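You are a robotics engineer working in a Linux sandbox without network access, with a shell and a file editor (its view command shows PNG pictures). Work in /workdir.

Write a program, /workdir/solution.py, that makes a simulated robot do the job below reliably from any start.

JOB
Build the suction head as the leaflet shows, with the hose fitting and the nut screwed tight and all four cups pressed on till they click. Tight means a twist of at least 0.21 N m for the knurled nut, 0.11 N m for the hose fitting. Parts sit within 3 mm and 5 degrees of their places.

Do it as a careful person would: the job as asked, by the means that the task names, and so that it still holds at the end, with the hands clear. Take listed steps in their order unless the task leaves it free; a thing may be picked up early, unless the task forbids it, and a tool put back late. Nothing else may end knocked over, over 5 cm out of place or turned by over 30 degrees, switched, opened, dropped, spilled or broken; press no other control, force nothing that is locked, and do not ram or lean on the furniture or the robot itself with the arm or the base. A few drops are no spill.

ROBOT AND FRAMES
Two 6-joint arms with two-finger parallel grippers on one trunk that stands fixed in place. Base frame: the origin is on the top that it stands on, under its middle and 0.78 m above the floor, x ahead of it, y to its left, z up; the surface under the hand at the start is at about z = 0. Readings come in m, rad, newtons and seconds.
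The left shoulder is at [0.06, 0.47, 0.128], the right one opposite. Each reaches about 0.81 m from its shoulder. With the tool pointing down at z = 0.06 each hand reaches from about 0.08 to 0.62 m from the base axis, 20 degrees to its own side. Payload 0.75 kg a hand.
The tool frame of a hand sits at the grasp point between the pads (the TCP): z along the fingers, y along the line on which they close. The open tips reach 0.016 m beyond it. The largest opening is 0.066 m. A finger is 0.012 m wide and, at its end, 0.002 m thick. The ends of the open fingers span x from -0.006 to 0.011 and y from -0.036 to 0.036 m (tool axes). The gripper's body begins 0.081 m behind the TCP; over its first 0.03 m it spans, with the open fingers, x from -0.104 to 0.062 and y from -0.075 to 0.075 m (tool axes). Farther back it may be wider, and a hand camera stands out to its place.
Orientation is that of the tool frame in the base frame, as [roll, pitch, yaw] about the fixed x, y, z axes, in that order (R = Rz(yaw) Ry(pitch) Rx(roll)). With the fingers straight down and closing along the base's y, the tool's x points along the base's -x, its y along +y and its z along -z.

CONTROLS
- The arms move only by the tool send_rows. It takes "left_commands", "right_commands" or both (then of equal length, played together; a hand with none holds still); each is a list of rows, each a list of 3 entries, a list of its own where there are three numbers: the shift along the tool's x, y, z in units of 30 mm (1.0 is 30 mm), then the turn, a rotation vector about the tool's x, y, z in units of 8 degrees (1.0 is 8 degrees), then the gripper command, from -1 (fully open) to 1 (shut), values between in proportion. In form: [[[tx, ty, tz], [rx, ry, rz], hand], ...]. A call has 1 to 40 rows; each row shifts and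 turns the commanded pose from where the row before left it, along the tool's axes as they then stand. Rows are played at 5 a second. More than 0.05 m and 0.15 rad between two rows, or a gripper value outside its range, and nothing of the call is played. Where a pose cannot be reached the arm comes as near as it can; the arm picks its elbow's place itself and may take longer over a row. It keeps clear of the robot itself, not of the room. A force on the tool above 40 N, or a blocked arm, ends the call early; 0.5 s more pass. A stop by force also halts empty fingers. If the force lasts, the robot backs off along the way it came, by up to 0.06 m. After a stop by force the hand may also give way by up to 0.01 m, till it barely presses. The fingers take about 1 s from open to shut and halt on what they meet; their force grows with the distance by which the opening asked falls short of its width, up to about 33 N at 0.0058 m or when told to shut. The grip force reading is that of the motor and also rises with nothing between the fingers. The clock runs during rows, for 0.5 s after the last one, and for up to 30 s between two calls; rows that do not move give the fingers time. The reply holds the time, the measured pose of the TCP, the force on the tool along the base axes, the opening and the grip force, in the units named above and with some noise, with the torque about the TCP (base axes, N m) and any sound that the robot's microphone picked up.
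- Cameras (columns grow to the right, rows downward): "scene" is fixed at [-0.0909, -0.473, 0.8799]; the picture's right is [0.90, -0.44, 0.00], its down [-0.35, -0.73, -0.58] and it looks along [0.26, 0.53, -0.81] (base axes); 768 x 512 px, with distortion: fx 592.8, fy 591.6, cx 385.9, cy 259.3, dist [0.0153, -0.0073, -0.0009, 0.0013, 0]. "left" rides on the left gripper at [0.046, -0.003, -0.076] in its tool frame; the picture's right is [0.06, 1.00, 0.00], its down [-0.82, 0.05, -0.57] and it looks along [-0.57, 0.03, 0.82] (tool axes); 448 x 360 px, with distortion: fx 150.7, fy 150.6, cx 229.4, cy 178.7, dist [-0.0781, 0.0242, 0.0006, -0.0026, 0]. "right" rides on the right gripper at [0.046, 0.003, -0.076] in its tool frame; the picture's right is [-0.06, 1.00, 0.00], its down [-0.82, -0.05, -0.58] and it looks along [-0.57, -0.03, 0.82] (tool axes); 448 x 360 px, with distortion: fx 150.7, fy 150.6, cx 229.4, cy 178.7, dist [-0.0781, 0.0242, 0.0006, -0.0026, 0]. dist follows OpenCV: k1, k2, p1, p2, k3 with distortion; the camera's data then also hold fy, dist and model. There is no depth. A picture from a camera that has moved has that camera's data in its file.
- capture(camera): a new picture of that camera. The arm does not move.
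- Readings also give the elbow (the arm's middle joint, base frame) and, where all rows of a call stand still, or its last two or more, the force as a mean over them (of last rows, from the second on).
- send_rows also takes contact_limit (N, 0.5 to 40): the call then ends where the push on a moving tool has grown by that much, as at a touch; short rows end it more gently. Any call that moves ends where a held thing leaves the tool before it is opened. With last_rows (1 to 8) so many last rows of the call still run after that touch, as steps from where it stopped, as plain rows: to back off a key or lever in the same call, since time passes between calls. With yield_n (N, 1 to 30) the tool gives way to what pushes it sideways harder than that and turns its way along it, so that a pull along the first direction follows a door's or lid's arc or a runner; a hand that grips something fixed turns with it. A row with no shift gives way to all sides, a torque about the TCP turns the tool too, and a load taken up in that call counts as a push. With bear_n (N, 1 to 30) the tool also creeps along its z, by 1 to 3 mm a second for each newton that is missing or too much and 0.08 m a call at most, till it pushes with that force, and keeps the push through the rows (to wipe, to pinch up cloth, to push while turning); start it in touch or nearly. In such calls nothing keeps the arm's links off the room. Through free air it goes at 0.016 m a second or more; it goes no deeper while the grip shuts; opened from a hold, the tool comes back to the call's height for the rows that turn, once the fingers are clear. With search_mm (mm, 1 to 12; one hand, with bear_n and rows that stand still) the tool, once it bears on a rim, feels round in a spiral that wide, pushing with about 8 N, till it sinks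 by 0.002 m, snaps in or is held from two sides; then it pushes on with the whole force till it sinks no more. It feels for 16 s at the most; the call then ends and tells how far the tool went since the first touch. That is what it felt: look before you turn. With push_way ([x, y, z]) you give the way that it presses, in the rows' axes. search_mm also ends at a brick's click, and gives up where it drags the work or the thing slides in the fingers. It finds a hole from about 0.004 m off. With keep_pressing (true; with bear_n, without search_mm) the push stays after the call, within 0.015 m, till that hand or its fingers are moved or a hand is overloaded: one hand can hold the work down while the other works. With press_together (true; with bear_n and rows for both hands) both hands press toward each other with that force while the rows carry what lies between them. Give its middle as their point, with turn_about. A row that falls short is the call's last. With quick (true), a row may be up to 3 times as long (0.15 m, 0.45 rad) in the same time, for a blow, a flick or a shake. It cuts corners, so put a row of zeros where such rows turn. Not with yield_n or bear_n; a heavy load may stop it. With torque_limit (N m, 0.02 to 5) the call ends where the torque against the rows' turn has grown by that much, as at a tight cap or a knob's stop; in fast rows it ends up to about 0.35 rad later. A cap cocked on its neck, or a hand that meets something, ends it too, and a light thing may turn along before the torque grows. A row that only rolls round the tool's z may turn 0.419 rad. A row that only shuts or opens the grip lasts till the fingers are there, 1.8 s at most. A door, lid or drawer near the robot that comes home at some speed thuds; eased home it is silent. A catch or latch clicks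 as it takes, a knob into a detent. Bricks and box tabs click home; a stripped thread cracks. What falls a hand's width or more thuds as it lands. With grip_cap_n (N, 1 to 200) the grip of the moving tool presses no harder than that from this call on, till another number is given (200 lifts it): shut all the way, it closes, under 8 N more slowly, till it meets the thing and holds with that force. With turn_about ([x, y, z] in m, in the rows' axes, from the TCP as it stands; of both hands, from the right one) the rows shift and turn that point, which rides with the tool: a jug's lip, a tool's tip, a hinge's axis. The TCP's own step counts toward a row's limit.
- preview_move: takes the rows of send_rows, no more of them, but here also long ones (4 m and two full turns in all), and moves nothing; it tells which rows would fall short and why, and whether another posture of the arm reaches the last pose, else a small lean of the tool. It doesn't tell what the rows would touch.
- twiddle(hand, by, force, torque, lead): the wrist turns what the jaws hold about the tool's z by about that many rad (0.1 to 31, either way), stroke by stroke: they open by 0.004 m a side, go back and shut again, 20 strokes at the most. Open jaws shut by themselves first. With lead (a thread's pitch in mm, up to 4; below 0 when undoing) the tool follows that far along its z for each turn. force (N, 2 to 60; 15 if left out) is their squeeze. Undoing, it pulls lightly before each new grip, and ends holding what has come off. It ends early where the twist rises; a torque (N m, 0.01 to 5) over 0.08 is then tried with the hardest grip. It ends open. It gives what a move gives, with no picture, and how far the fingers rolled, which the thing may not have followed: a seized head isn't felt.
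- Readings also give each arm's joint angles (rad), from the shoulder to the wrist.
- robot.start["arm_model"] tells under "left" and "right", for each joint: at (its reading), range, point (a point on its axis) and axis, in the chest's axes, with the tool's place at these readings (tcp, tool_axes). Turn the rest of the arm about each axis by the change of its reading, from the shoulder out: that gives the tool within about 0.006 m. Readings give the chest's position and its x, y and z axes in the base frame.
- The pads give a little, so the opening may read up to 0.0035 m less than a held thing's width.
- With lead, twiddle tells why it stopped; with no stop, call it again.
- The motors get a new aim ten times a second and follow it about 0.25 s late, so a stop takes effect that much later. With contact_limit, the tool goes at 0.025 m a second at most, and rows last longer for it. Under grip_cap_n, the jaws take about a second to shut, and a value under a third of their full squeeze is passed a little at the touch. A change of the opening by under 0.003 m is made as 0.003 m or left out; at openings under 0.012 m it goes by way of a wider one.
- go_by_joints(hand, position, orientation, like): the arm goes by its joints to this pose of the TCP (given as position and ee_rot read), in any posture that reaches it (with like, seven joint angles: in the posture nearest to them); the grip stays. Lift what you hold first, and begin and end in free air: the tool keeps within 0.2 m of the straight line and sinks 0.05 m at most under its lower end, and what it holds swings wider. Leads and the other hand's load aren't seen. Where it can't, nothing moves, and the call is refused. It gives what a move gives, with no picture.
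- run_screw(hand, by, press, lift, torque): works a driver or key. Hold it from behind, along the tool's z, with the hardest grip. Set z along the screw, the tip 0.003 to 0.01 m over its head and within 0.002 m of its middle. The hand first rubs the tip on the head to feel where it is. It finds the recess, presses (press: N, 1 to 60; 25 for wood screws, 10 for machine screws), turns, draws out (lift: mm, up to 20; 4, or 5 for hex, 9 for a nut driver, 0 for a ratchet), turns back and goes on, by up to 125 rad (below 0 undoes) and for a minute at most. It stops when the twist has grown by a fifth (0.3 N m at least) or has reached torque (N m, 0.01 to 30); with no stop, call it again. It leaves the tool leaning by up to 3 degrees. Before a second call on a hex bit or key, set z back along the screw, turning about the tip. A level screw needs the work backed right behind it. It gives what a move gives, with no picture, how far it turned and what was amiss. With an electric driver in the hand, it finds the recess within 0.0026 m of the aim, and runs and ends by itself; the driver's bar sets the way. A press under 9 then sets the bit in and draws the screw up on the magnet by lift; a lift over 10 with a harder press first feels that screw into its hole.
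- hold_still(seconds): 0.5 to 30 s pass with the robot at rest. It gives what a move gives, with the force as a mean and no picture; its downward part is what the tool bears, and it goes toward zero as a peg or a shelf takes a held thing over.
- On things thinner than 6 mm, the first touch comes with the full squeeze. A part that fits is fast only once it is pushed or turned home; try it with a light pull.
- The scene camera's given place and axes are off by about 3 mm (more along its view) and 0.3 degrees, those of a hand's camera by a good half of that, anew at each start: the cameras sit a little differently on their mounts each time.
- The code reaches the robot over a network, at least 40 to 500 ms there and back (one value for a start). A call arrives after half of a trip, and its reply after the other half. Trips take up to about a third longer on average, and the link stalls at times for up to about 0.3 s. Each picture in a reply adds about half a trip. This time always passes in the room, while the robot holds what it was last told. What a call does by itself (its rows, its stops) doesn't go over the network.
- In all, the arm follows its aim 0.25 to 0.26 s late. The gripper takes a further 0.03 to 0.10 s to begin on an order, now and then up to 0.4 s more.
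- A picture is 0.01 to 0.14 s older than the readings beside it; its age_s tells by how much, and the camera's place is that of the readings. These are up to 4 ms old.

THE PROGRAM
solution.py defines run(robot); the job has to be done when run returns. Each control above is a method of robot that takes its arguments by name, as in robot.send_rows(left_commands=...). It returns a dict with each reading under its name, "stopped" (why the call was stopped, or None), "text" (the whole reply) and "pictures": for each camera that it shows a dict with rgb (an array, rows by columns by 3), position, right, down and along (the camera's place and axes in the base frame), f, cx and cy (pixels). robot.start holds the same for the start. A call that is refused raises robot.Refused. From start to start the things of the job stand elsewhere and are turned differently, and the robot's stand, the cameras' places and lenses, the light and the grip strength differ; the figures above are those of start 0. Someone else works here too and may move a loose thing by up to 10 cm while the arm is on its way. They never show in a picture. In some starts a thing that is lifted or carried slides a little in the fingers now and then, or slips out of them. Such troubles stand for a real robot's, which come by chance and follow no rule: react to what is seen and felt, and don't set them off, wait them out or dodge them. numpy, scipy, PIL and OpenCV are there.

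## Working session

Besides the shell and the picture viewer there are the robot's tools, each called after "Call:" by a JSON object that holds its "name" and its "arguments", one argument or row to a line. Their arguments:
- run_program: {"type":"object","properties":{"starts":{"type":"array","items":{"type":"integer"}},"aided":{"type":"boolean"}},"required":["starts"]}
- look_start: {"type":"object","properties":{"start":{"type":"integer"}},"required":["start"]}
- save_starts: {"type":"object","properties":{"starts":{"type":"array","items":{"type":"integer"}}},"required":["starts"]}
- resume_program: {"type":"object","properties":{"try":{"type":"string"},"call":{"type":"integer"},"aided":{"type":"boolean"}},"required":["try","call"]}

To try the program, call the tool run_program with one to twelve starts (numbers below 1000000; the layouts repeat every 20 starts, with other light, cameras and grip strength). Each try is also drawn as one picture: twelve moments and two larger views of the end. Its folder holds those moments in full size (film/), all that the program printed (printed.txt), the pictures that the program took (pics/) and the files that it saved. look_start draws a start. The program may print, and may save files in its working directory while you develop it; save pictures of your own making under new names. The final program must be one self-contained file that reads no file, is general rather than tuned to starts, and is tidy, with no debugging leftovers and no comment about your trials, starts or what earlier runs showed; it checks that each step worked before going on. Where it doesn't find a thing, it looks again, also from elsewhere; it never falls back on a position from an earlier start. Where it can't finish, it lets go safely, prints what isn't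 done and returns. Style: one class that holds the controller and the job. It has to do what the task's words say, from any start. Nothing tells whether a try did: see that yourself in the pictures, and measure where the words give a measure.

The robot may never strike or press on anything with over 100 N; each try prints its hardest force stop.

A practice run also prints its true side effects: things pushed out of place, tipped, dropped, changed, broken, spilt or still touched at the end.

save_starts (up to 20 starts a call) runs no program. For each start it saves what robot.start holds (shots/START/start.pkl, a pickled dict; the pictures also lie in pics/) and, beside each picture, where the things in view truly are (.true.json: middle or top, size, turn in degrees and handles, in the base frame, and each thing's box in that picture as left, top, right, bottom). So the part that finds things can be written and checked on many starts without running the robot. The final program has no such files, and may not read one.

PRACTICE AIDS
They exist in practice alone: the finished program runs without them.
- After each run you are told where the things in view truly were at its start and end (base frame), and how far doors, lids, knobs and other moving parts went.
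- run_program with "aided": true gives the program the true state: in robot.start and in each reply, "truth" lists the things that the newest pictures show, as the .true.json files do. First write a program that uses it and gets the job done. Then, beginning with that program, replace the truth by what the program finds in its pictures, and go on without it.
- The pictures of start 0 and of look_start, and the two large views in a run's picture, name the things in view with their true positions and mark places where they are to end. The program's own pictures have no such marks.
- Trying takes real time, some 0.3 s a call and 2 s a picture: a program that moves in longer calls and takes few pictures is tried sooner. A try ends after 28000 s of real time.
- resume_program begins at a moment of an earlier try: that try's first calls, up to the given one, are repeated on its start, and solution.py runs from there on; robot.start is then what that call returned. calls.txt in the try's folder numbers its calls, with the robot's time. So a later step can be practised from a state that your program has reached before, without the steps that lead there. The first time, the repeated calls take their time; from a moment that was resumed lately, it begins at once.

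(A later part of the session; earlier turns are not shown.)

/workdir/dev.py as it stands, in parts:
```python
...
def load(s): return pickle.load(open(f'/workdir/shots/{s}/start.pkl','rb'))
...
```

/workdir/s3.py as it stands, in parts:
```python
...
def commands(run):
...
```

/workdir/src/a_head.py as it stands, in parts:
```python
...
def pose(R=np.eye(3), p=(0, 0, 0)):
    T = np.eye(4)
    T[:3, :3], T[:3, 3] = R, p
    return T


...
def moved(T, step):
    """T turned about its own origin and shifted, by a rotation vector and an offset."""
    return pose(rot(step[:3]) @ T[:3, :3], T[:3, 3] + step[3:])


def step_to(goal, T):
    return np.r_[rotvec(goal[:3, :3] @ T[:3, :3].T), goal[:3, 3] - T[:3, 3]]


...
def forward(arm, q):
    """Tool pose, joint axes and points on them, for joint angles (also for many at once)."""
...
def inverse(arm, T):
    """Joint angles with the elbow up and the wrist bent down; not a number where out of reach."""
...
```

View /workdir/v/a.png

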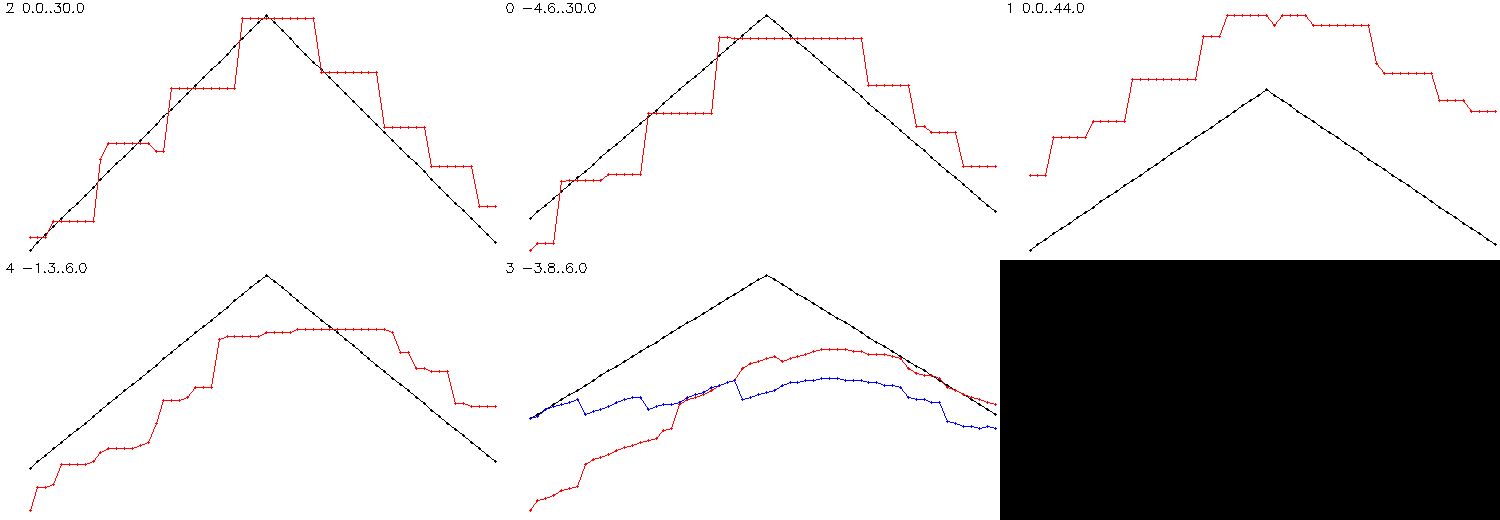

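```bash
cd /workdir && cat > s7.py <<'E'
from s3 import *
np.set_printoptions(formatter={'float':lambda x:'%6.1f'%x})
L=np.load('runs/012_start0/L.npy').reshape(5,60,-1)*1000
for l,ax in zip(L,(2,0,1,4,3)):
    print('axis',ax)
    for i in range(1,60):
        if abs(l[i,7:]-l[i-1,7:]).max()>1.1: print(i,'%5.1f'%l[i,0],l[i,1:7],l[i,7:]-l[i-1,7:])
E
python3 s7.py
```

```text
axis 2
2   2.0 [  -1.6   21.0    1.6   -1.4    1.3   -5.0] [   0.0   -0.6    0.8   -0.0   -2.1    0.0]
3   3.0 [  -1.6   21.0    3.6   -1.4    1.3   -5.1] [   0.0    0.1    0.2   -0.0   -0.3   -2.0]
9   9.0 [  -1.7   19.0   11.6   -1.2    1.1   -5.3] [   0.1   -1.0    1.2   -0.2   -2.2   -7.9]
10  10.0 [  -1.7   19.0   13.6   -1.5    0.7   -5.7] [  -1.1   -0.6    2.2   -0.1   -1.5   -3.1]
13  13.0 [  -1.7   21.0   13.6   -1.6    0.6   -5.9] [   0.0    1.3   -1.6   -0.0    2.3    0.0]
18  18.0 [  -1.8   19.0   20.6   -1.6    0.5   -6.1] [   0.1   -1.0    1.2   -0.1   -2.2   -7.9]
27  27.0 [  -1.9   19.0   29.6   -1.6    0.5   -6.1] [   0.1   -0.0    0.0   -0.2   -0.0   -8.9]
37  23.0 [  -1.8   19.0   22.6   -1.6    0.4   -6.2] [  -0.1    0.0   -0.0    0.1    0.0    6.9]
45  15.0 [  -1.7   19.0   15.6   -1.6    0.4   -6.2] [  -0.1    0.0   -0.0    0.1    0.0    6.9]
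51   9.0 [  -1.7   19.0   10.6   -1.7    0.6   -6.0] [  -0.1    0.0   -0.0    0.1    0.0    4.9]
57   3.0 [  -1.6   19.0    5.6   -1.8    0.5   -6.1] [  -0.1   -0.3    0.4    0.1   -0.1    4.9]
axis 0
4   4.0 [   5.5   18.0    5.5   -1.6    0.5   -6.0] [  -5.3    0.0   -0.0    9.2    0.0  -11.3]
5   5.0 [   5.6   18.0    3.5   -1.6    0.3   -6.0] [  -0.6   -0.0    0.0    0.0   -0.0    1.4]
10  10.0 [   6.6   17.0    3.5   -1.5    0.3   -5.8] [  -0.6   -0.6    0.8    1.0   -1.1   -0.8]
15  15.0 [  15.5   18.0    5.5   -1.4    0.9   -5.6] [  -3.3    0.6   -1.0    9.1    1.6   -7.3]
24  24.0 [  26.6   18.0   -3.8   -1.4    0.4   -5.5] [  -7.3   -0.3    0.6   11.3   -0.1   -0.6]
26  26.0 [  26.6   18.0   -1.8   -1.3    0.3   -5.6] [   0.0    0.1    0.2   -0.0   -0.3   -2.0]
43  17.0 [  19.6   17.0   -3.8   -1.5   -0.2   -6.0] [   3.0   -0.2    0.9   -7.1   -1.8    6.5]
49  11.0 [  13.6   19.0   -5.7   -1.7   -1.2   -5.7] [   0.5    0.5   -1.3   -6.1    2.7    3.9]
50  10.0 [  13.6   19.0   -5.7   -1.7   -0.7   -5.7] [   1.4   -0.0    0.0    0.0   -0.0    1.4]
55   5.0 [   7.6   19.0   -5.7   -1.7   -0.1   -5.6] [   4.4    0.2   -0.6   -5.0    0.3    7.5]
axis 1
1   1.0 [   1.6   14.0    1.6   -4.3   -0.7   -5.5] [   0.0   -0.6   -0.6   -0.0    1.2   -1.2]
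3   3.0 [  -0.6   21.0    0.6   -4.2   -1.0   -5.4] [   0.1    4.1   -5.0   -2.2    7.9    1.6]
6   6.0 [  -0.6   21.0    0.6   -3.8   -0.9   -5.1] [   0.0    0.5   -1.3    0.0    0.8    0.0]
8   8.0 [   1.6   24.0   -0.6   -3.7   -0.5   -5.1] [  -0.1    2.0   -2.1    2.3    3.1    0.6]
13  13.0 [  -0.6   32.0    0.4   -3.7   -0.7   -6.2] [   0.4    4.1   -0.9   -2.3    4.7   -0.1]
22  22.0 [  -1.6   40.0   -0.6   -4.5   -1.0   -5.4] [  -0.6   -0.0   -0.1   -1.0    8.1    0.6]
25  25.0 [  -0.4   44.0   -1.6   -4.5   -0.5   -6.0] [   0.7    2.5   -0.3    1.3    1.8    1.4]
31  29.0 [  -0.4   42.0   -1.6   -3.7   -0.6   -5.7] [   0.0   -1.0    1.1   -0.0   -2.2    0.0]
32  28.0 [  -0.6   44.0   -1.6   -3.8   -0.6   -5.6] [   0.1    0.9   -1.4   -0.2    2.5    0.1]
36  24.0 [   0.6   42.0   -2.6   -3.4   -0.5   -5.3] [  -0.7   -1.0    0.9    1.2   -1.9    0.1]
44  16.0 [  -1.6   35.0   -1.6   -1.5   -0.7   -5.1] [   0.7    0.5   -1.2   -2.2   -6.3    0.1]
45  15.0 [  -1.6   33.0   -1.6   -1.5   -0.7   -5.1] [   0.0   -1.3    1.6   -0.0   -2.3    0.0]
52   8.0 [  -3.5   28.0   -3.5   -0.6   -0.8   -5.8] [   0.5    0.1    1.8   -2.0   -6.9    2.9]
56   4.0 [  -3.5   26.0   -3.5   -0.8   -0.7   -6.8] [   0.3   -1.6    4.7   -0.0   -5.1    0.3]
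axis 4
1   0.2 [  -0.6   23.0   -0.4   -0.2   -0.6   -7.7] [   2.0    1.2   -1.8   -0.1    2.6    4.0]
2   0.4 [  -0.6   23.0    1.6   -0.2   -0.6   -7.7] [   0.0   -0.0    0.0   -0.0   -0.0   -2.0]
4   0.8 [  -0.6   23.0   -0.4   -0.7    0.1   -7.7] [   1.6   -1.3    1.6    0.1   -0.3    3.6]
7   1.4 [  -0.6   23.0    1.6   -0.8    0.1   -7.6] [   0.0   -0.0    0.0   -0.0   -0.0   -2.0]
9   1.8 [  -0.6   23.0   -0.4   -1.1    0.5   -7.5] [   0.8   -0.6    0.8    0.1   -0.2    2.8]
16   3.2 [  -0.6   23.0   -0.4   -1.1    1.4   -7.5] [   1.6    0.9   -1.4    0.0    0.6    1.6]
17   3.4 [  -0.6   23.0   -0.4   -1.1    2.1   -7.6] [   1.9    0.1    0.2    0.0   -0.3    1.9]
24   4.8 [  -0.6   23.0   -0.4   -1.5    4.0   -7.4] [   4.1   -0.4   -0.1    0.1    0.6    4.1]
47   2.6 [  -0.6   23.0    1.6   -1.7    3.6   -7.0] [  -1.6   -0.0    0.0   -0.1   -0.0   -3.6]
49   2.2 [  -0.6   23.0    1.6   -2.1    3.1   -7.0] [  -1.4   -0.9    1.5   -0.0   -0.6   -1.4]
53   1.4 [   0.6   21.0    1.6   -2.0    3.0   -6.8] [  -0.6   -1.0    0.9    1.2   -1.9   -0.9]
54   1.2 [   0.6   21.0    1.6   -1.9    2.0   -7.0] [  -2.8    0.5    0.1   -0.1   -0.6   -2.7]
axis 3
1   0.2 [   0.6   21.0    1.6   -3.4    1.3   -6.8] [  -0.0    1.2   -1.8   -0.0    0.6   -0.0]
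2   0.4 [   0.6   19.0    1.6   -3.3    1.3   -6.5] [   0.0   -1.2    0.4   -0.0   -1.2    0.0]
7   1.4 [   0.6   19.0    1.6   -1.9    1.1   -6.7] [  -0.6    3.3   -2.1   -0.0   -1.3   -0.6]
11   2.2 [   0.6   19.0    1.6   -1.3    1.0   -6.2] [  -0.3    0.5   -1.3   -0.0    0.8   -0.3]
12   2.4 [  -0.6   17.0    1.6   -1.2    1.0   -6.1] [   0.7   -1.0    0.9   -1.2   -1.9    0.9]
15   3.0 [   0.6   19.0    1.6   -0.9    0.9   -6.5] [  -0.9    2.0   -0.7    1.2    0.7   -1.2]
17   3.4 [   0.6   19.0    1.6   -0.5    0.9   -6.3] [  -0.0    0.9   -1.4   -0.0    0.6   -0.0]
19   3.8 [  -0.4   17.0    1.6    0.6    0.9   -6.2] [   0.5    1.8   -2.6   -1.0   -1.2    0.8]
20   4.0 [  -0.4   17.0    1.6    0.8    0.9   -6.0] [  -0.0    0.5   -1.3    0.0    0.8   -0.0]
23   4.6 [  -0.4   17.0    1.6    1.2    0.9   -5.6] [   0.3    0.5   -1.3    0.0    0.8    0.3]
27   5.4 [  -0.4   19.0    1.6    2.1    0.7   -6.1] [  -0.6    3.5   -1.6   -0.0    0.1   -0.6]
37   4.6 [   0.6   16.0    1.6    2.9    0.5   -5.2] [  -0.0   -1.0    0.9    0.0   -1.9   -0.0]
40   4.0 [   0.6   18.0    1.6    2.9    0.5   -5.3] [   0.0    1.4   -1.3   -0.0    2.0    0.0]
48   2.4 [   0.4   19.0    1.6    2.1    0.4   -6.0] [   0.1   -0.3    1.8   -0.2   -0.5    0.1]
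50   2.0 [   0.4   21.0    1.6    1.8    0.4   -6.1] [   0.0    1.0   -1.2   -0.0    2.2    0.0]
53   1.4 [   0.4   22.0    1.6    1.3    0.3   -7.0] [   0.0   -0.0    2.8   -0.0   -1.8    0.0]
```

```bash
cd /workdir && cat > s8.py <<'E'
from s3 import *
from scipy.optimize import minimize
np.set_printoptions(formatter={'float':lambda x:'%6.2f'%x})
D=[]
for run in('011_start0','012_start0'):
    J,out=commands(run); a=J.arms[1]
    D.append([(forward(a,o[3][-1])[0],p[4],o[4]) for p,o in zip(out[3:],out[4:]) if len(o[3])==1 and o[1]=='send_rows' and abs(o[4]-p[4]).max()<.02])
def score(f):
    res=[]
    for d in D:
        qp=np.array([x[1] for x in d]); q=np.array([x[2] for x in d]); qt=inverse(a,np.array([f(T,forward(a,p)[0]) for T,p,_ in d])); r=[]
        for j in range(6):
            c=np.linspace(-.025,.006,63)[:,None,None]; w=np.linspace(0,.014,29)[None,:,None]
            e=np.clip(qp[:,j],qt[:,j]-c-w,qt[:,j]-c+w)-q[:,j]; r.append(np.sqrt((e**2).mean(-1)).min()*1000)
        res+=r
    return np.array(res)
Q=lambda x,s:np.round(x/s)*s
print('none',score(lambda T,M:T))
for qr in(.005,.00873,.01,.012):
  for qp in(1e-5,.001,.002):
    def base(T,M): s=step_to(T,M); return moved(M,np.r_[Q(s[:3],qr),Q(s[3:],qp)])
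    def tool(T,M): s=step_to(T,M); R=M[:3,:3]; return moved(M,np.r_[R@Q(s[:3]@R,qr),R@Q(s[3:]@R,qp)])
    def absol(T,M): return pose(Rotation.from_euler('xyz',Q(Rotation.from_matrix(T[:3,:3]).as_euler('xyz'),qr)).as_matrix(),Q(T[:3,3],qp))
    for f in(base,tool,absol): s=score(f); print(f.__name__,qr,qp,s,s.mean().round(2))
E
python3 s8.py
```

```text
none [  1.05   1.32   1.73   1.76   2.03   1.27   0.60   0.66   0.69   0.89   0.91   1.36]
base 0.005 1e-05 [  1.19   1.55   1.99   2.20   2.43   1.31   0.51   0.68   0.71   0.73   1.01   1.40] 1.31
tool 0.005 1e-05 [  1.10   1.44   1.87   1.96   2.31   1.45   0.51   0.68   0.71   0.73   1.01   1.40] 1.26
absol 0.005 1e-05 [  1.16   1.39   1.78   1.93   2.17   1.44   0.69   0.63   0.69   1.03   0.95   1.39] 1.27
base 0.005 0.001 [  1.22   1.72   2.17   2.20   2.54   1.34   0.52   0.71   0.74   0.73   1.03   1.33] 1.35
tool 0.005 0.001 [  1.12   1.50   1.98   1.96   2.26   1.45   0.53   0.65   0.75   0.73   1.06   1.34] 1.28
absol 0.005 0.001 [  1.17   1.53   1.85   1.93   2.25   1.44   0.71   0.63   0.69   1.03   0.95   1.42] 1.3
base 0.005 0.002 [  1.20   1.84   2.08   2.20   2.52   1.26   0.71   0.65   0.81   0.73   1.01   1.51] 1.38
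tool 0.005 0.002 [  1.19   1.68   2.10   1.96   2.58   1.47   0.71   0.69   0.79   0.73   1.00   1.51] 1.37
absol 0.005 0.002 [  1.16   1.84   2.11   1.93   2.38   1.45   0.74   0.61   0.72   1.03   0.95   1.45] 1.37
base 0.00873 1e-05 [  1.15   1.62   2.18   2.16   2.64   1.47   0.71   0.68   0.75   1.11   1.06   1.41] 1.41
tool 0.00873 1e-05 [  1.07   1.55   1.85   2.05   2.28   1.43   0.71   0.68   0.75   1.11   1.06   1.42] 1.33
absol 0.00873 1e-05 [  1.10   1.74   2.09   2.04   2.60   1.42   0.68   0.72   0.72   1.00   0.98   1.52] 1.38
base 0.00873 0.001 [  1.20   1.81   2.19   2.16   2.64   1.49   0.73   0.70   0.75   1.11   1.07   1.43] 1.44
tool 0.00873 0.001 [  1.09   1.58   1.79   2.05   2.18   1.44   0.73   0.67   0.77   1.11   1.10   1.44] 1.33
absol 0.00873 0.001 [  1.18   1.74   2.05   2.04   2.58   1.45   0.68   0.72   0.72   1.00   0.98   1.53] 1.39
base 0.00873 0.002 [  1.17   1.86   2.16   2.16   2.63   1.45   0.76   0.68   0.82   1.11   1.04   1.51] 1.45
tool 0.00873 0.002 [  1.18   1.82   2.06   2.05   2.48   1.45   0.76   0.69   0.80   1.11   1.04   1.52] 1.41
absol 0.00873 0.002 [  1.17   2.37   2.49   2.04   2.60   1.42   0.71   0.71   0.75   1.00   0.98   1.55] 1.48
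base 0.01 1e-05 [  1.19   1.50   1.82   2.12   2.26   1.49   0.70   0.74   0.78   1.08   0.98   1.34] 1.33
tool 0.01 1e-05 [  1.14   1.72   2.08   2.15   2.56   1.48   0.70   0.74   0.78   1.08   0.98   1.34] 1.4
absol 0.01 1e-05 [  1.14   1.61   1.91   2.23   2.42   1.32   0.72   0.72   0.77   1.17   1.11   1.41] 1.38
base 0.01 0.001 [  1.20   1.66   2.05   2.12   2.33   1.49   0.71   0.74   0.81   1.08   0.99   1.34] 1.38
tool 0.01 0.001 [  1.16   1.91   2.12   2.15   2.53   1.49   0.71   0.74   0.81   1.08   0.99   1.34] 1.42
absol 0.01 0.001 [  1.19   1.61   1.87   2.23   2.39   1.37   0.73   0.72   0.75   1.17   1.11   1.42] 1.38
base 0.01 0.002 [  1.25   1.75   1.93   2.12   2.41   1.48   0.72   0.73   0.89   1.08   0.97   1.43] 1.4
tool 0.01 0.002 [  1.18   1.93   2.18   2.15   2.61   1.49   0.72   0.75   0.89   1.08   0.96   1.44] 1.45
absol 0.01 0.002 [  1.14   2.13   2.34   2.23   2.58   1.26   0.76   0.70   0.76   1.17   1.11   1.44] 1.47
base 0.012 1e-05 [  1.06   1.92   2.08   2.13   2.53   1.35   0.68   0.65   0.74   1.02   1.14   1.38] 1.39
tool 0.012 1e-05 [  1.21   1.84   2.24   2.22   2.64   1.43   0.68   0.65   0.74   1.01   1.14   1.38] 1.43
absol 0.012 1e-05 [  1.19   1.79   2.14   2.37   2.63   1.38   0.73   0.72   0.76   1.11   1.11   1.56] 1.46
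base 0.012 0.001 [  1.08   2.23   2.36   2.13   2.58   1.34   0.69   0.67   0.75   1.02   1.14   1.37] 1.45
tool 0.012 0.001 [  1.24   1.97   2.28   2.22   2.65   1.45   0.68   0.63   0.76   1.01   1.14   1.37] 1.45
absol 0.012 0.001 [  1.20   1.80   2.13   2.37   2.60   1.40   0.74   0.72   0.75   1.11   1.11   1.56] 1.46
base 0.012 0.002 [  1.20   2.27   2.32   2.13   2.60   1.45   0.69   0.60   0.71   1.02   1.12   1.36] 1.46
tool 0.012 0.002 [  1.21   1.86   2.25   2.22   2.65   1.44   0.67   0.62   0.72   1.02   1.12   1.36] 1.43
absol 0.012 0.002 [  1.19   2.10   2.28   2.37   2.60   1.36   0.76   0.71   0.76   1.11   1.11   1.58] 1.49
```

```bash
cd /workdir; ls; wc -l src/*.py; cat src/a_head.py
```

```text
__pycache__
build.sh
c1.py
dev.py
ef.py
f1.py
f2.py
f3.py
f4.pkl
f4.py
f5.py
f6.py
job.py
k1.pkl
k1.py
k2.pkl
k2.py
k3.py
kin.py
m1.py
mont.py
pics
plot.py
runs
s1.py
s2.py
s3.py
s4.py
s5.py
s6.py
s7.py
s8.py
shots
solution.py
src
start0
t1.py
v
wrap.py
  341 src/a_head.py
  276 src/b_core.py
   89 src/c_find.py
  158 src/d_move.py
  864 total
"""Builds the suction head of the leaflet with a two-armed robot.

One Kalman filter holds the errors of both arms, the camera mounts and the poses of all
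things, and is updated by fitting the things' edges to each picture. A sampling planner picks
grasps that keep clear of the rest. Each step is checked by sight or by feel, and tried again
where it failed.
"""
from types import SimpleNamespace as Record

import cv2
import numpy as np
from scipy.spatial import ConvexHull
from scipy.spatial.transform import Rotation

MM, DEG = 1e-3, np.pi / 180
EX, EY, EZ = np.eye(3)
DOWN = np.diag([-1.0, 1.0, -1.0])
OPEN = 66 * MM


# ---------------------------------------------------------------- geometry

def rot(vector):
    return cv2.Rodrigues(np.asarray(vector, float))[0]


def rotvec(R):
    return Rotation.from_matrix(R).as_rotvec()


def pose(R=np.eye(3), p=(0, 0, 0)):
    T = np.eye(4)
    T[:3, :3], T[:3, 3] = R, p
    return T


def inv(T):
    return pose(T[:3, :3].T, -T[:3, :3].T @ T[:3, 3])


def apply(T, points):
    return points @ np.swapaxes(T[..., :3, :3], -1, -2) + (T[..., None, :3, 3] if T.ndim > 2 else T[:3, 3])


def shifted(T, offset):
    return pose(T[:3, :3], T[:3, 3] + offset)


def moved(T, step):
    """T turned about its own origin and shifted, by a rotation vector and an offset."""
    return pose(rot(step[:3]) @ T[:3, :3], T[:3, 3] + step[3:])


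def step_to(goal, T):
    return np.r_[rotvec(goal[:3, :3] @ T[:3, :3].T), goal[:3, 3] - T[:3, 3]]


def norm(v):
    return np.linalg.norm(v, axis=-1)


def unit(v):
    return v / (norm(v)[..., None] + 1e-12)


def angle(a, b):
    return np.arccos(np.clip(unit(a) @ unit(b), -1, 1))


def swing(a, b):
    """The shortest rotation that takes direction a to direction b."""
    return rot(unit(np.cross(a, b)) * angle(a, b))


def skew(v):
    return np.array([[0, -v[2], v[1]], [v[2], 0, -v[0]], [-v[1], v[0], 0]])


def spread(turn, shift):
    """Standard deviations of a pose from degrees and millimetres, each one number or three."""
    return np.r_[np.ones(3) * turn * DEG, np.ones(3) * shift * MM]


def turns(axis, angles):
    """Rotation matrices about the y (1) or z (2) axis."""
    R = np.zeros(np.shape(angles) + (3, 3))
    i, j = (axis + 1) % 3, (axis + 2) % 3
    R[..., axis, axis] = 1
    R[..., i, i] = R[..., j, j] = np.cos(angles)
    R[..., j, i], R[..., i, j] = np.sin(angles), -np.sin(angles)
    return R


# ---------------------------------------------------------------- shapes (given in mm)

def convex(points):
    points = np.array(points, float) * MM
    planes = np.unique(ConvexHull(points).equations.round(7), axis=0)
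    return Record(points=points, planes=planes)


def slab(xs, ys, zs):
    return convex([(x, y, z) for x in xs for y in ys for z in zs])


def drum(r0, z0, r1, z1, x=0, sides=20):
    a = np.arange(sides) * 2 * np.pi / sides
    return convex(np.vstack([np.c_[x + r * np.cos(a), r * np.sin(a), z + 0 * a] for r, z in ((r0, z0), (r1, z1))]))


def line(a, b, count):
    """Edge samples: rows of a point and a tangent."""
    a, b = np.array(a) * MM, np.array(b) * MM
    return np.c_[np.linspace(a, b, 2 * count + 1)[1::2], np.tile(unit(b - a), (count, 1))]


def ring(x, y, z, r, count=14):
    a = np.arange(count) * 2 * np.pi / count
    return np.c_[np.c_[x + r * np.cos(a), y + r * np.sin(a), z + 0 * a] * MM, -np.sin(a), np.cos(a), 0 * a]


def rim(xs, ys, zs, pitch):
    """The top edges of a slab; the last column is the height of the side below them."""
    corners = [(xs[0], ys[0]), (xs[1], ys[0]), (xs[1], ys[1]), (xs[0], ys[1])]
    rows = np.vstack([line((*a, zs[1]), (*b, zs[1]), int(norm(np.subtract(a, b)) / pitch))
                      for a, b in zip(corners, corners[1:] + corners[:1])])
    return np.c_[rows, np.full(len(rows), (zs[1] - zs[0]) * MM)]


def shape(pieces, edges=(), **more):
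    points = np.vstack([piece.points for piece in pieces])
    edges = np.vstack([np.pad(e, ((0, 0), (0, 7 - e.shape[1]))) for e in edges] + [np.zeros((0, 7))])
    skin = np.vstack([points[::1 + len(points) // 60], edges[::4, :3] - edges[::4, 6:] * EZ])
    return Record(pieces=pieces, edges=edges, skin=skin, low=points.min(0), high=points.max(0), **more)


def turned(profile, edges=(), **more):
    """A body of revolution from (radius, height, radius, height) sections."""
    return shape([drum(*section) for section in profile], edges, profile=np.array(profile) * MM, **more)


BORES, PORT = (-84, -44, 44, 84), 122
BOARD = (-130, 130), (-330, 330), (0, 6)
RACK = (-84, -56), (125, 291), (6, 23)
BLOCK = (-108, 138), (-28, 28), (-32, 0)
GASKET = (-102, 102), (-23, 23), (0, 3)
PLATE = (-102, 102), (-22, 22), (0, 8)
RAILS = [slab((43, 107), (y - 3, y + 3), (6, 14)) for y in (-188, -62, 62, 188)]
SHAPES = dict(
    board=shape([slab(*BOARD), slab(*RACK)] + RAILS,
                [rim(*BOARD, 8), rim(*RACK, 5)] + [ring(-70, 208 + y, 23, 6.1) for y in (-67.5, -22.5, 22.5, 67.5)]),
    block=shape([slab(*BLOCK), drum(4, 0, 4, 29, sides=8), drum(2.5, 0, 2.5, 7, -22, 8), drum(2.5, 0, 2.5, 7, 22, 8)],
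                [rim(*BLOCK, 4)] + [ring(x, 0, 0, 6.3) for x in BORES + (PORT,)]),
    gasket=shape([slab(*GASKET)], [rim(*GASKET, 4)] + [ring(x, 0, 3, 6.2) for x in BORES]),
    plate=shape([slab(*PLATE)], [rim(*PLATE, 4)] + [ring(x, 0, 8, 5.4) for x in BORES + (0,)]),
    stem=turned([(5.8, 0, 5.8, 16), (9.3, 16, 9.3, 21.5), (4.7, 21.5, 4.7, 46), (3.6, 46, 3.6, 56)]),
    cup=turned([(8.5, 0, 8.5, 10), (8.5, 10, 13.2, 15), (13.2, 15, 11, 19), (11, 19, 15, 26)]),
    nut=turned([(14.7, 0, 14.7, 20)], [ring(0, 0, 20, 14.7, 28), ring(0, 0, 20, 4)]),
    fitting=turned([(5.6, 0, 5.6, 7), (11.8, 7, 11.8, 21), (8, 21, 8, 29.5), (9, 29.5, 9, 33)]),
    # What stands behind the board (the leaflet on its stand, and stock), in the board's frame.
    backdrop=shape([convex([(x, y, z) for x, z in ((132, 0), (335, 0), (335, 270), (264, 270)) for y in (-25, 425)]),
                    slab((185, 265), (-115, -15), (0, 70)), slab((250, 450), (-520, -200), (0, 115))]),
    trunk=shape([drum(58, 0, 58, 60, sides=12), drum(40, 60, 40, 500, sides=12)]),
    foot=shape([drum(105, 0, 105, 12, sides=12), drum(70, 12, 70, 170, sides=12)]))

# One finger with the jaws shut, and the gripper's body, in the tool frame.
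FINGER = [[(9.8, 0, 16.3), (0, 0, 15.6), (9.8, 2, 16.3), (0, 2, 15.6), (19.5, 26, -36.5), (21, 5.3, -38),
           (-25.4, 6.9, -53.4), (-20, 26, -50)],
          [(x, y, z) for x in (-19, 24) for y, z in ((6, -39), (31, -38), (36, -50), (36, -76), (8, -76))]]
FINGER_EDGES = [((9.75, 0.06, 16.41), (0.03, -0.25, 15.38), 4), ((-1.2, 0.1, 11.9), (-22.9, 6.1, -46.5), 20),
                ((10.2, 1.4, 13.8), (14.6, 13, -10.1), 14)]
BODY = (-104, 62), (-75, 75), (-135, -81)
WRIST = shape([slab(*BODY), slab((-35, 35), (-35, 35), (-230, -135))])


def jaws(gap):
    """The two fingers at an opening."""
    def side(points, sign):
        return (np.array(points) + [0, gap / MM / 2, 0]) * [1, sign, 1]
    return shape([convex(side(piece, s)) for piece in FINGER for s in (-1, 1)],
                 [line(side(a, s), side(b, s), n) for a, b, n in FINGER_EDGES for s in (-1, 1)])


def hand_points(gap):
    """Points on the fingers and on the gripper's body, for checks of clearance."""
    wedge, root = np.array(FINGER[0], float), np.array(FINGER[1], float)
    ribs = [np.linspace(wedge[a], wedge[b], 7) for a, b in ((0, 5), (1, 6), (2, 4), (3, 7))]
    finger = np.vstack(ribs + [(ribs[0] + ribs[1]) / 2, (ribs[2] + ribs[3]) / 2, root]) + [0, gap / MM / 2, 0]
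    body = [(x, y, z) for x in np.linspace(*BODY[0], 7) for y in np.linspace(*BODY[1], 7) for z in BODY[2]
            if z == BODY[2][1] or x in BODY[0] or y in BODY[1]]
    return np.vstack([finger, finger * [1, -1, 1], body]) * MM


def distance(form, points, reach=30 * MM):
    """Distance of points from a shape; beyond reach it is only a lower bound."""
    result = np.maximum(form.low - points, points - form.high).max(-1)
    near = result < reach
    if near.any():
        close = points[near]
        result[near] = np.min([(close @ p.planes[:, :3].T + p.planes[:, 3]).max(1) for p in form.pieces], 0)
    return result


def hides(form, eye, points, margin):
    """Which points the shape, grown by a margin, hides from the eye."""
    hidden = np.zeros(len(points), bool)
    rays = points - eye
    middle = (form.low + form.high) / 2 - eye
    near = norm(np.cross(unit(rays), middle)) < norm(form.high - form.low) / 2 + 2 * MM
    for piece in form.pieces if near.any() else ():
        slope = rays[near] @ piece.planes[:, :3].T + 1e-12
        t = (margin - piece.planes[:, 3] - piece.planes[:, :3] @ eye) / slope
        enter, leave = np.where(slope < 0, t, 0).max(1), np.where(slope > 0, t, 9).min(1)
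        hidden[near] |= (enter < leave) & (enter < 1 - (2.5 * abs(margin) + MM) / norm(rays[near]))
    return hidden


# ---------------------------------------------------------------- pictures

def project(lens, points):
    depth = np.maximum(points[..., 2], 2 * MM)
    x, y = np.clip(points[..., 0] / depth, -4, 4), np.clip(points[..., 1] / depth, -4, 4)
    k1, k2, p1, p2, k3 = lens.dist
    r2 = x * x + y * y
    gain = 1 + r2 * (k1 + r2 * (k2 + r2 * k3))
    return np.stack([lens.fx * (x * gain + 2 * p1 * x * y + p2 * (r2 + 2 * x * x)) + lens.cx,
                     lens.fy * (y * gain + p1 * (r2 + 2 * y * y) + 2 * p2 * x * y) + lens.cy], -1)


def sight_lines(lens, pixels):
    K = np.array([[lens.fx, 0, lens.cx], [0, lens.fy, lens.cy], [0, 0, 1]])
    flat = cv2.undistortPoints(np.array(pixels, float).reshape(-1, 1, 2), K, lens.dist)[:, 0]
    return np.c_[flat, np.ones(len(flat))]


def sample(image, pixels, how=cv2.INTER_LINEAR):
    """The image at a two-dimensional array of pixel positions; zero outside."""
    return cv2.remap(image, pixels.astype(np.float32), None, how)


def within(mask, pixels):
    return sample(mask.view(np.uint8), pixels[None], cv2.INTER_NEAREST)[0] > 0 if len(pixels) else np.zeros(0, bool)


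def silhouette(view, hulls, grow=0):
    """The mask of convex bodies, each given by its corners in the camera's frame."""
    mask = np.zeros(view.image.shape[:2], np.uint8)
    for points in hulls:
        if points[:, 2].min() > 5 * MM:
            corners = np.round(project(view.lens, points) * 8).astype(np.int32)
            cv2.fillConvexPoly(mask, cv2.convexHull(corners), 1, shift=3)
    return cv2.dilate(mask, np.ones((2 * grow + 1,) * 2)) > 0


def blur(image, sigma):
    return cv2.GaussianBlur(image, (0, 0), sigma)


def ramp(value, zero, one):
    return np.clip((value - zero) / (one - zero), 0, 1)


def edge_maps(image):
    """How clearly each pixel is an edge across each of eight directions."""
    smooth = blur(np.sqrt(image + 0.01), 0.8).reshape(*image.shape[:2], -1)
    gx, gy = (cv2.Sobel(smooth, -1, a, 1 - a).reshape(smooth.shape) / 8 for a in (1, 0))
    xx, xy, yy = (np.einsum('ijk,ijk->ij', a, b) for a, b in ((gx, gx), (gx, gy), (gy, gy)))
    power = xx + yy + 1e-9
    maps = []
    for a in np.arange(8) * np.pi / 8:
        c, s = np.float32(np.cos(a)), np.float32(np.sin(a))
        share = np.square((xx * c * c + 2 * xy * c * s + yy * s * s) / power)
        maps.append(share * share * power / (power + np.float32(0.025 ** 2)))
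    return maps


def nearest_edges(image, pixels, normals, reach, falling=False):
    """Offset and strength of the best edge along each normal, within reach pixels."""
    steps = np.arange(-reach - 1, reach + 1.01, 0.5)
    along = pixels[:, None] + steps[None, :, None] * normals[:, None]
    sideways = (normals[:, ::-1] * [1, -1])[:, None]
    profile = sum(sample(image, along + k * sideways, cv2.INTER_CUBIC) for k in (-0.8, 0, 0.8)) / 3
    change = profile[:, :-2] - profile[:, 2:]
    slope = np.maximum(change, 0) if falling else norm(change.reshape(*change.shape[:2], -1))
    middle = slope[:, 1:-1]
    merit = ((middle >= slope[:, :-2]) & (middle > slope[:, 2:])) * middle / (middle + 0.04)
    merit = merit * np.exp(-0.5 * (steps[2:-2] / reach) ** 2)
    best, rows = merit.argmax(1) + 1, np.arange(len(pixels))
    before, peak, after = (slope[rows, best + k] for k in (-1, 0, 1))
    found = merit.max(1) > 0
    offset = steps[best + 1] + 0.25 * (before - after) / np.minimum(before - 2 * peak + after, -1e-9)
    return np.where(found, offset, 0), peak * found


# ---------------------------------------------------------------- arm kinematics

def forward(arm, q):
    """Tool pose, joint axes and points on them, for joint angles (also for many at once)."""
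    R1 = turns(2, q[..., 0])
    R3 = R1 @ turns(1, q[..., 1] + q[..., 2])
    R4 = R3 @ turns(2, q[..., 3])
    R = R4 @ turns(1, q[..., 4]) @ turns(2, q[..., 5])
    elbow = arm.shoulder + (R1 @ turns(1, q[..., 1] + arm.bend))[..., 2] * arm.lengths[0]
    wrist = elbow + R3[..., 2] * arm.lengths[1]
    T = np.zeros(q.shape[:-1] + (4, 4))
    T[..., :3, :3], T[..., :3, 3], T[..., 3, 3] = R, wrist + R[..., 2] * arm.lengths[2], 1
    axes = np.stack([R1[..., 2], R1[..., 1], R1[..., 1], R3[..., 2], R4[..., 1], R[..., 2]], -2)
    shoulder = arm.shoulder + 0 * elbow
    return T, axes, np.stack([shoulder, shoulder, elbow, wrist, wrist, wrist], -2)


def inverse(arm, T):
    """Joint angles with the elbow up and the wrist bent down; not a number where out of reach."""
    upper, fore, hand = arm.lengths
    w = T[..., :3, 3] - hand * T[..., :3, 2] - arm.shoulder
    span = np.where(norm(w) < upper + fore, norm(w), np.nan)
    q1 = np.arctan2(w[..., 1], w[..., 0])
    lean = np.arctan2(norm(w[..., :2]), w[..., 2])
    q2 = lean - np.arccos(np.clip((upper ** 2 + span ** 2 - fore ** 2) / (2 * upper * span), -1, 1)) - arm.bend
    q23 = lean + np.arccos(np.clip((fore ** 2 + span ** 2 - upper ** 2) / (2 * fore * span), -1, 1))
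    R = np.swapaxes(turns(2, q1) @ turns(1, q23), -1, -2) @ T[..., :3, :3]
    return np.stack([q1, q2, q23 - q2, np.arctan2(R[..., 1, 2], R[..., 0, 2]), np.arccos(np.clip(R[..., 2, 2], -1, 1)),
                     np.arctan2(R[..., 2, 1], -R[..., 2, 0])], -1)


def gravity(arm, q):
    """Rough torques of the arm's own weight about its joints."""
    T, axes, points = forward(arm, q)
    masses = ((1, 0.8, 0.35 * points[1] + 0.65 * points[2]), (2, 0.32, 0.67 * points[2] + 0.33 * points[3]),
              (3, 0.41, 0.17 * points[2] + 0.83 * points[3]), (5, 0.77, apply(T, np.array([-10, 0, -100]) * MM)))
    torque = np.zeros(6)
    for last, mass, centre in masses:
        lever = centre - points[:last + 1]
        torque[:last + 1] += 9.81 * mass * (axes[:last + 1, 1] * lever[:, 0] - axes[:last + 1, 0] * lever[:, 1])
    return torque


def joint_errors(arm, q):
    """The matrix that takes an arm's error terms (offsets, sag, slack) to errors of its joints."""
    torque = gravity(arm, q)
    return np.hstack([np.eye(6), np.diag(torque)[:, 1:5], np.diag(np.tanh(torque / 0.03))[:, 3:]])
```

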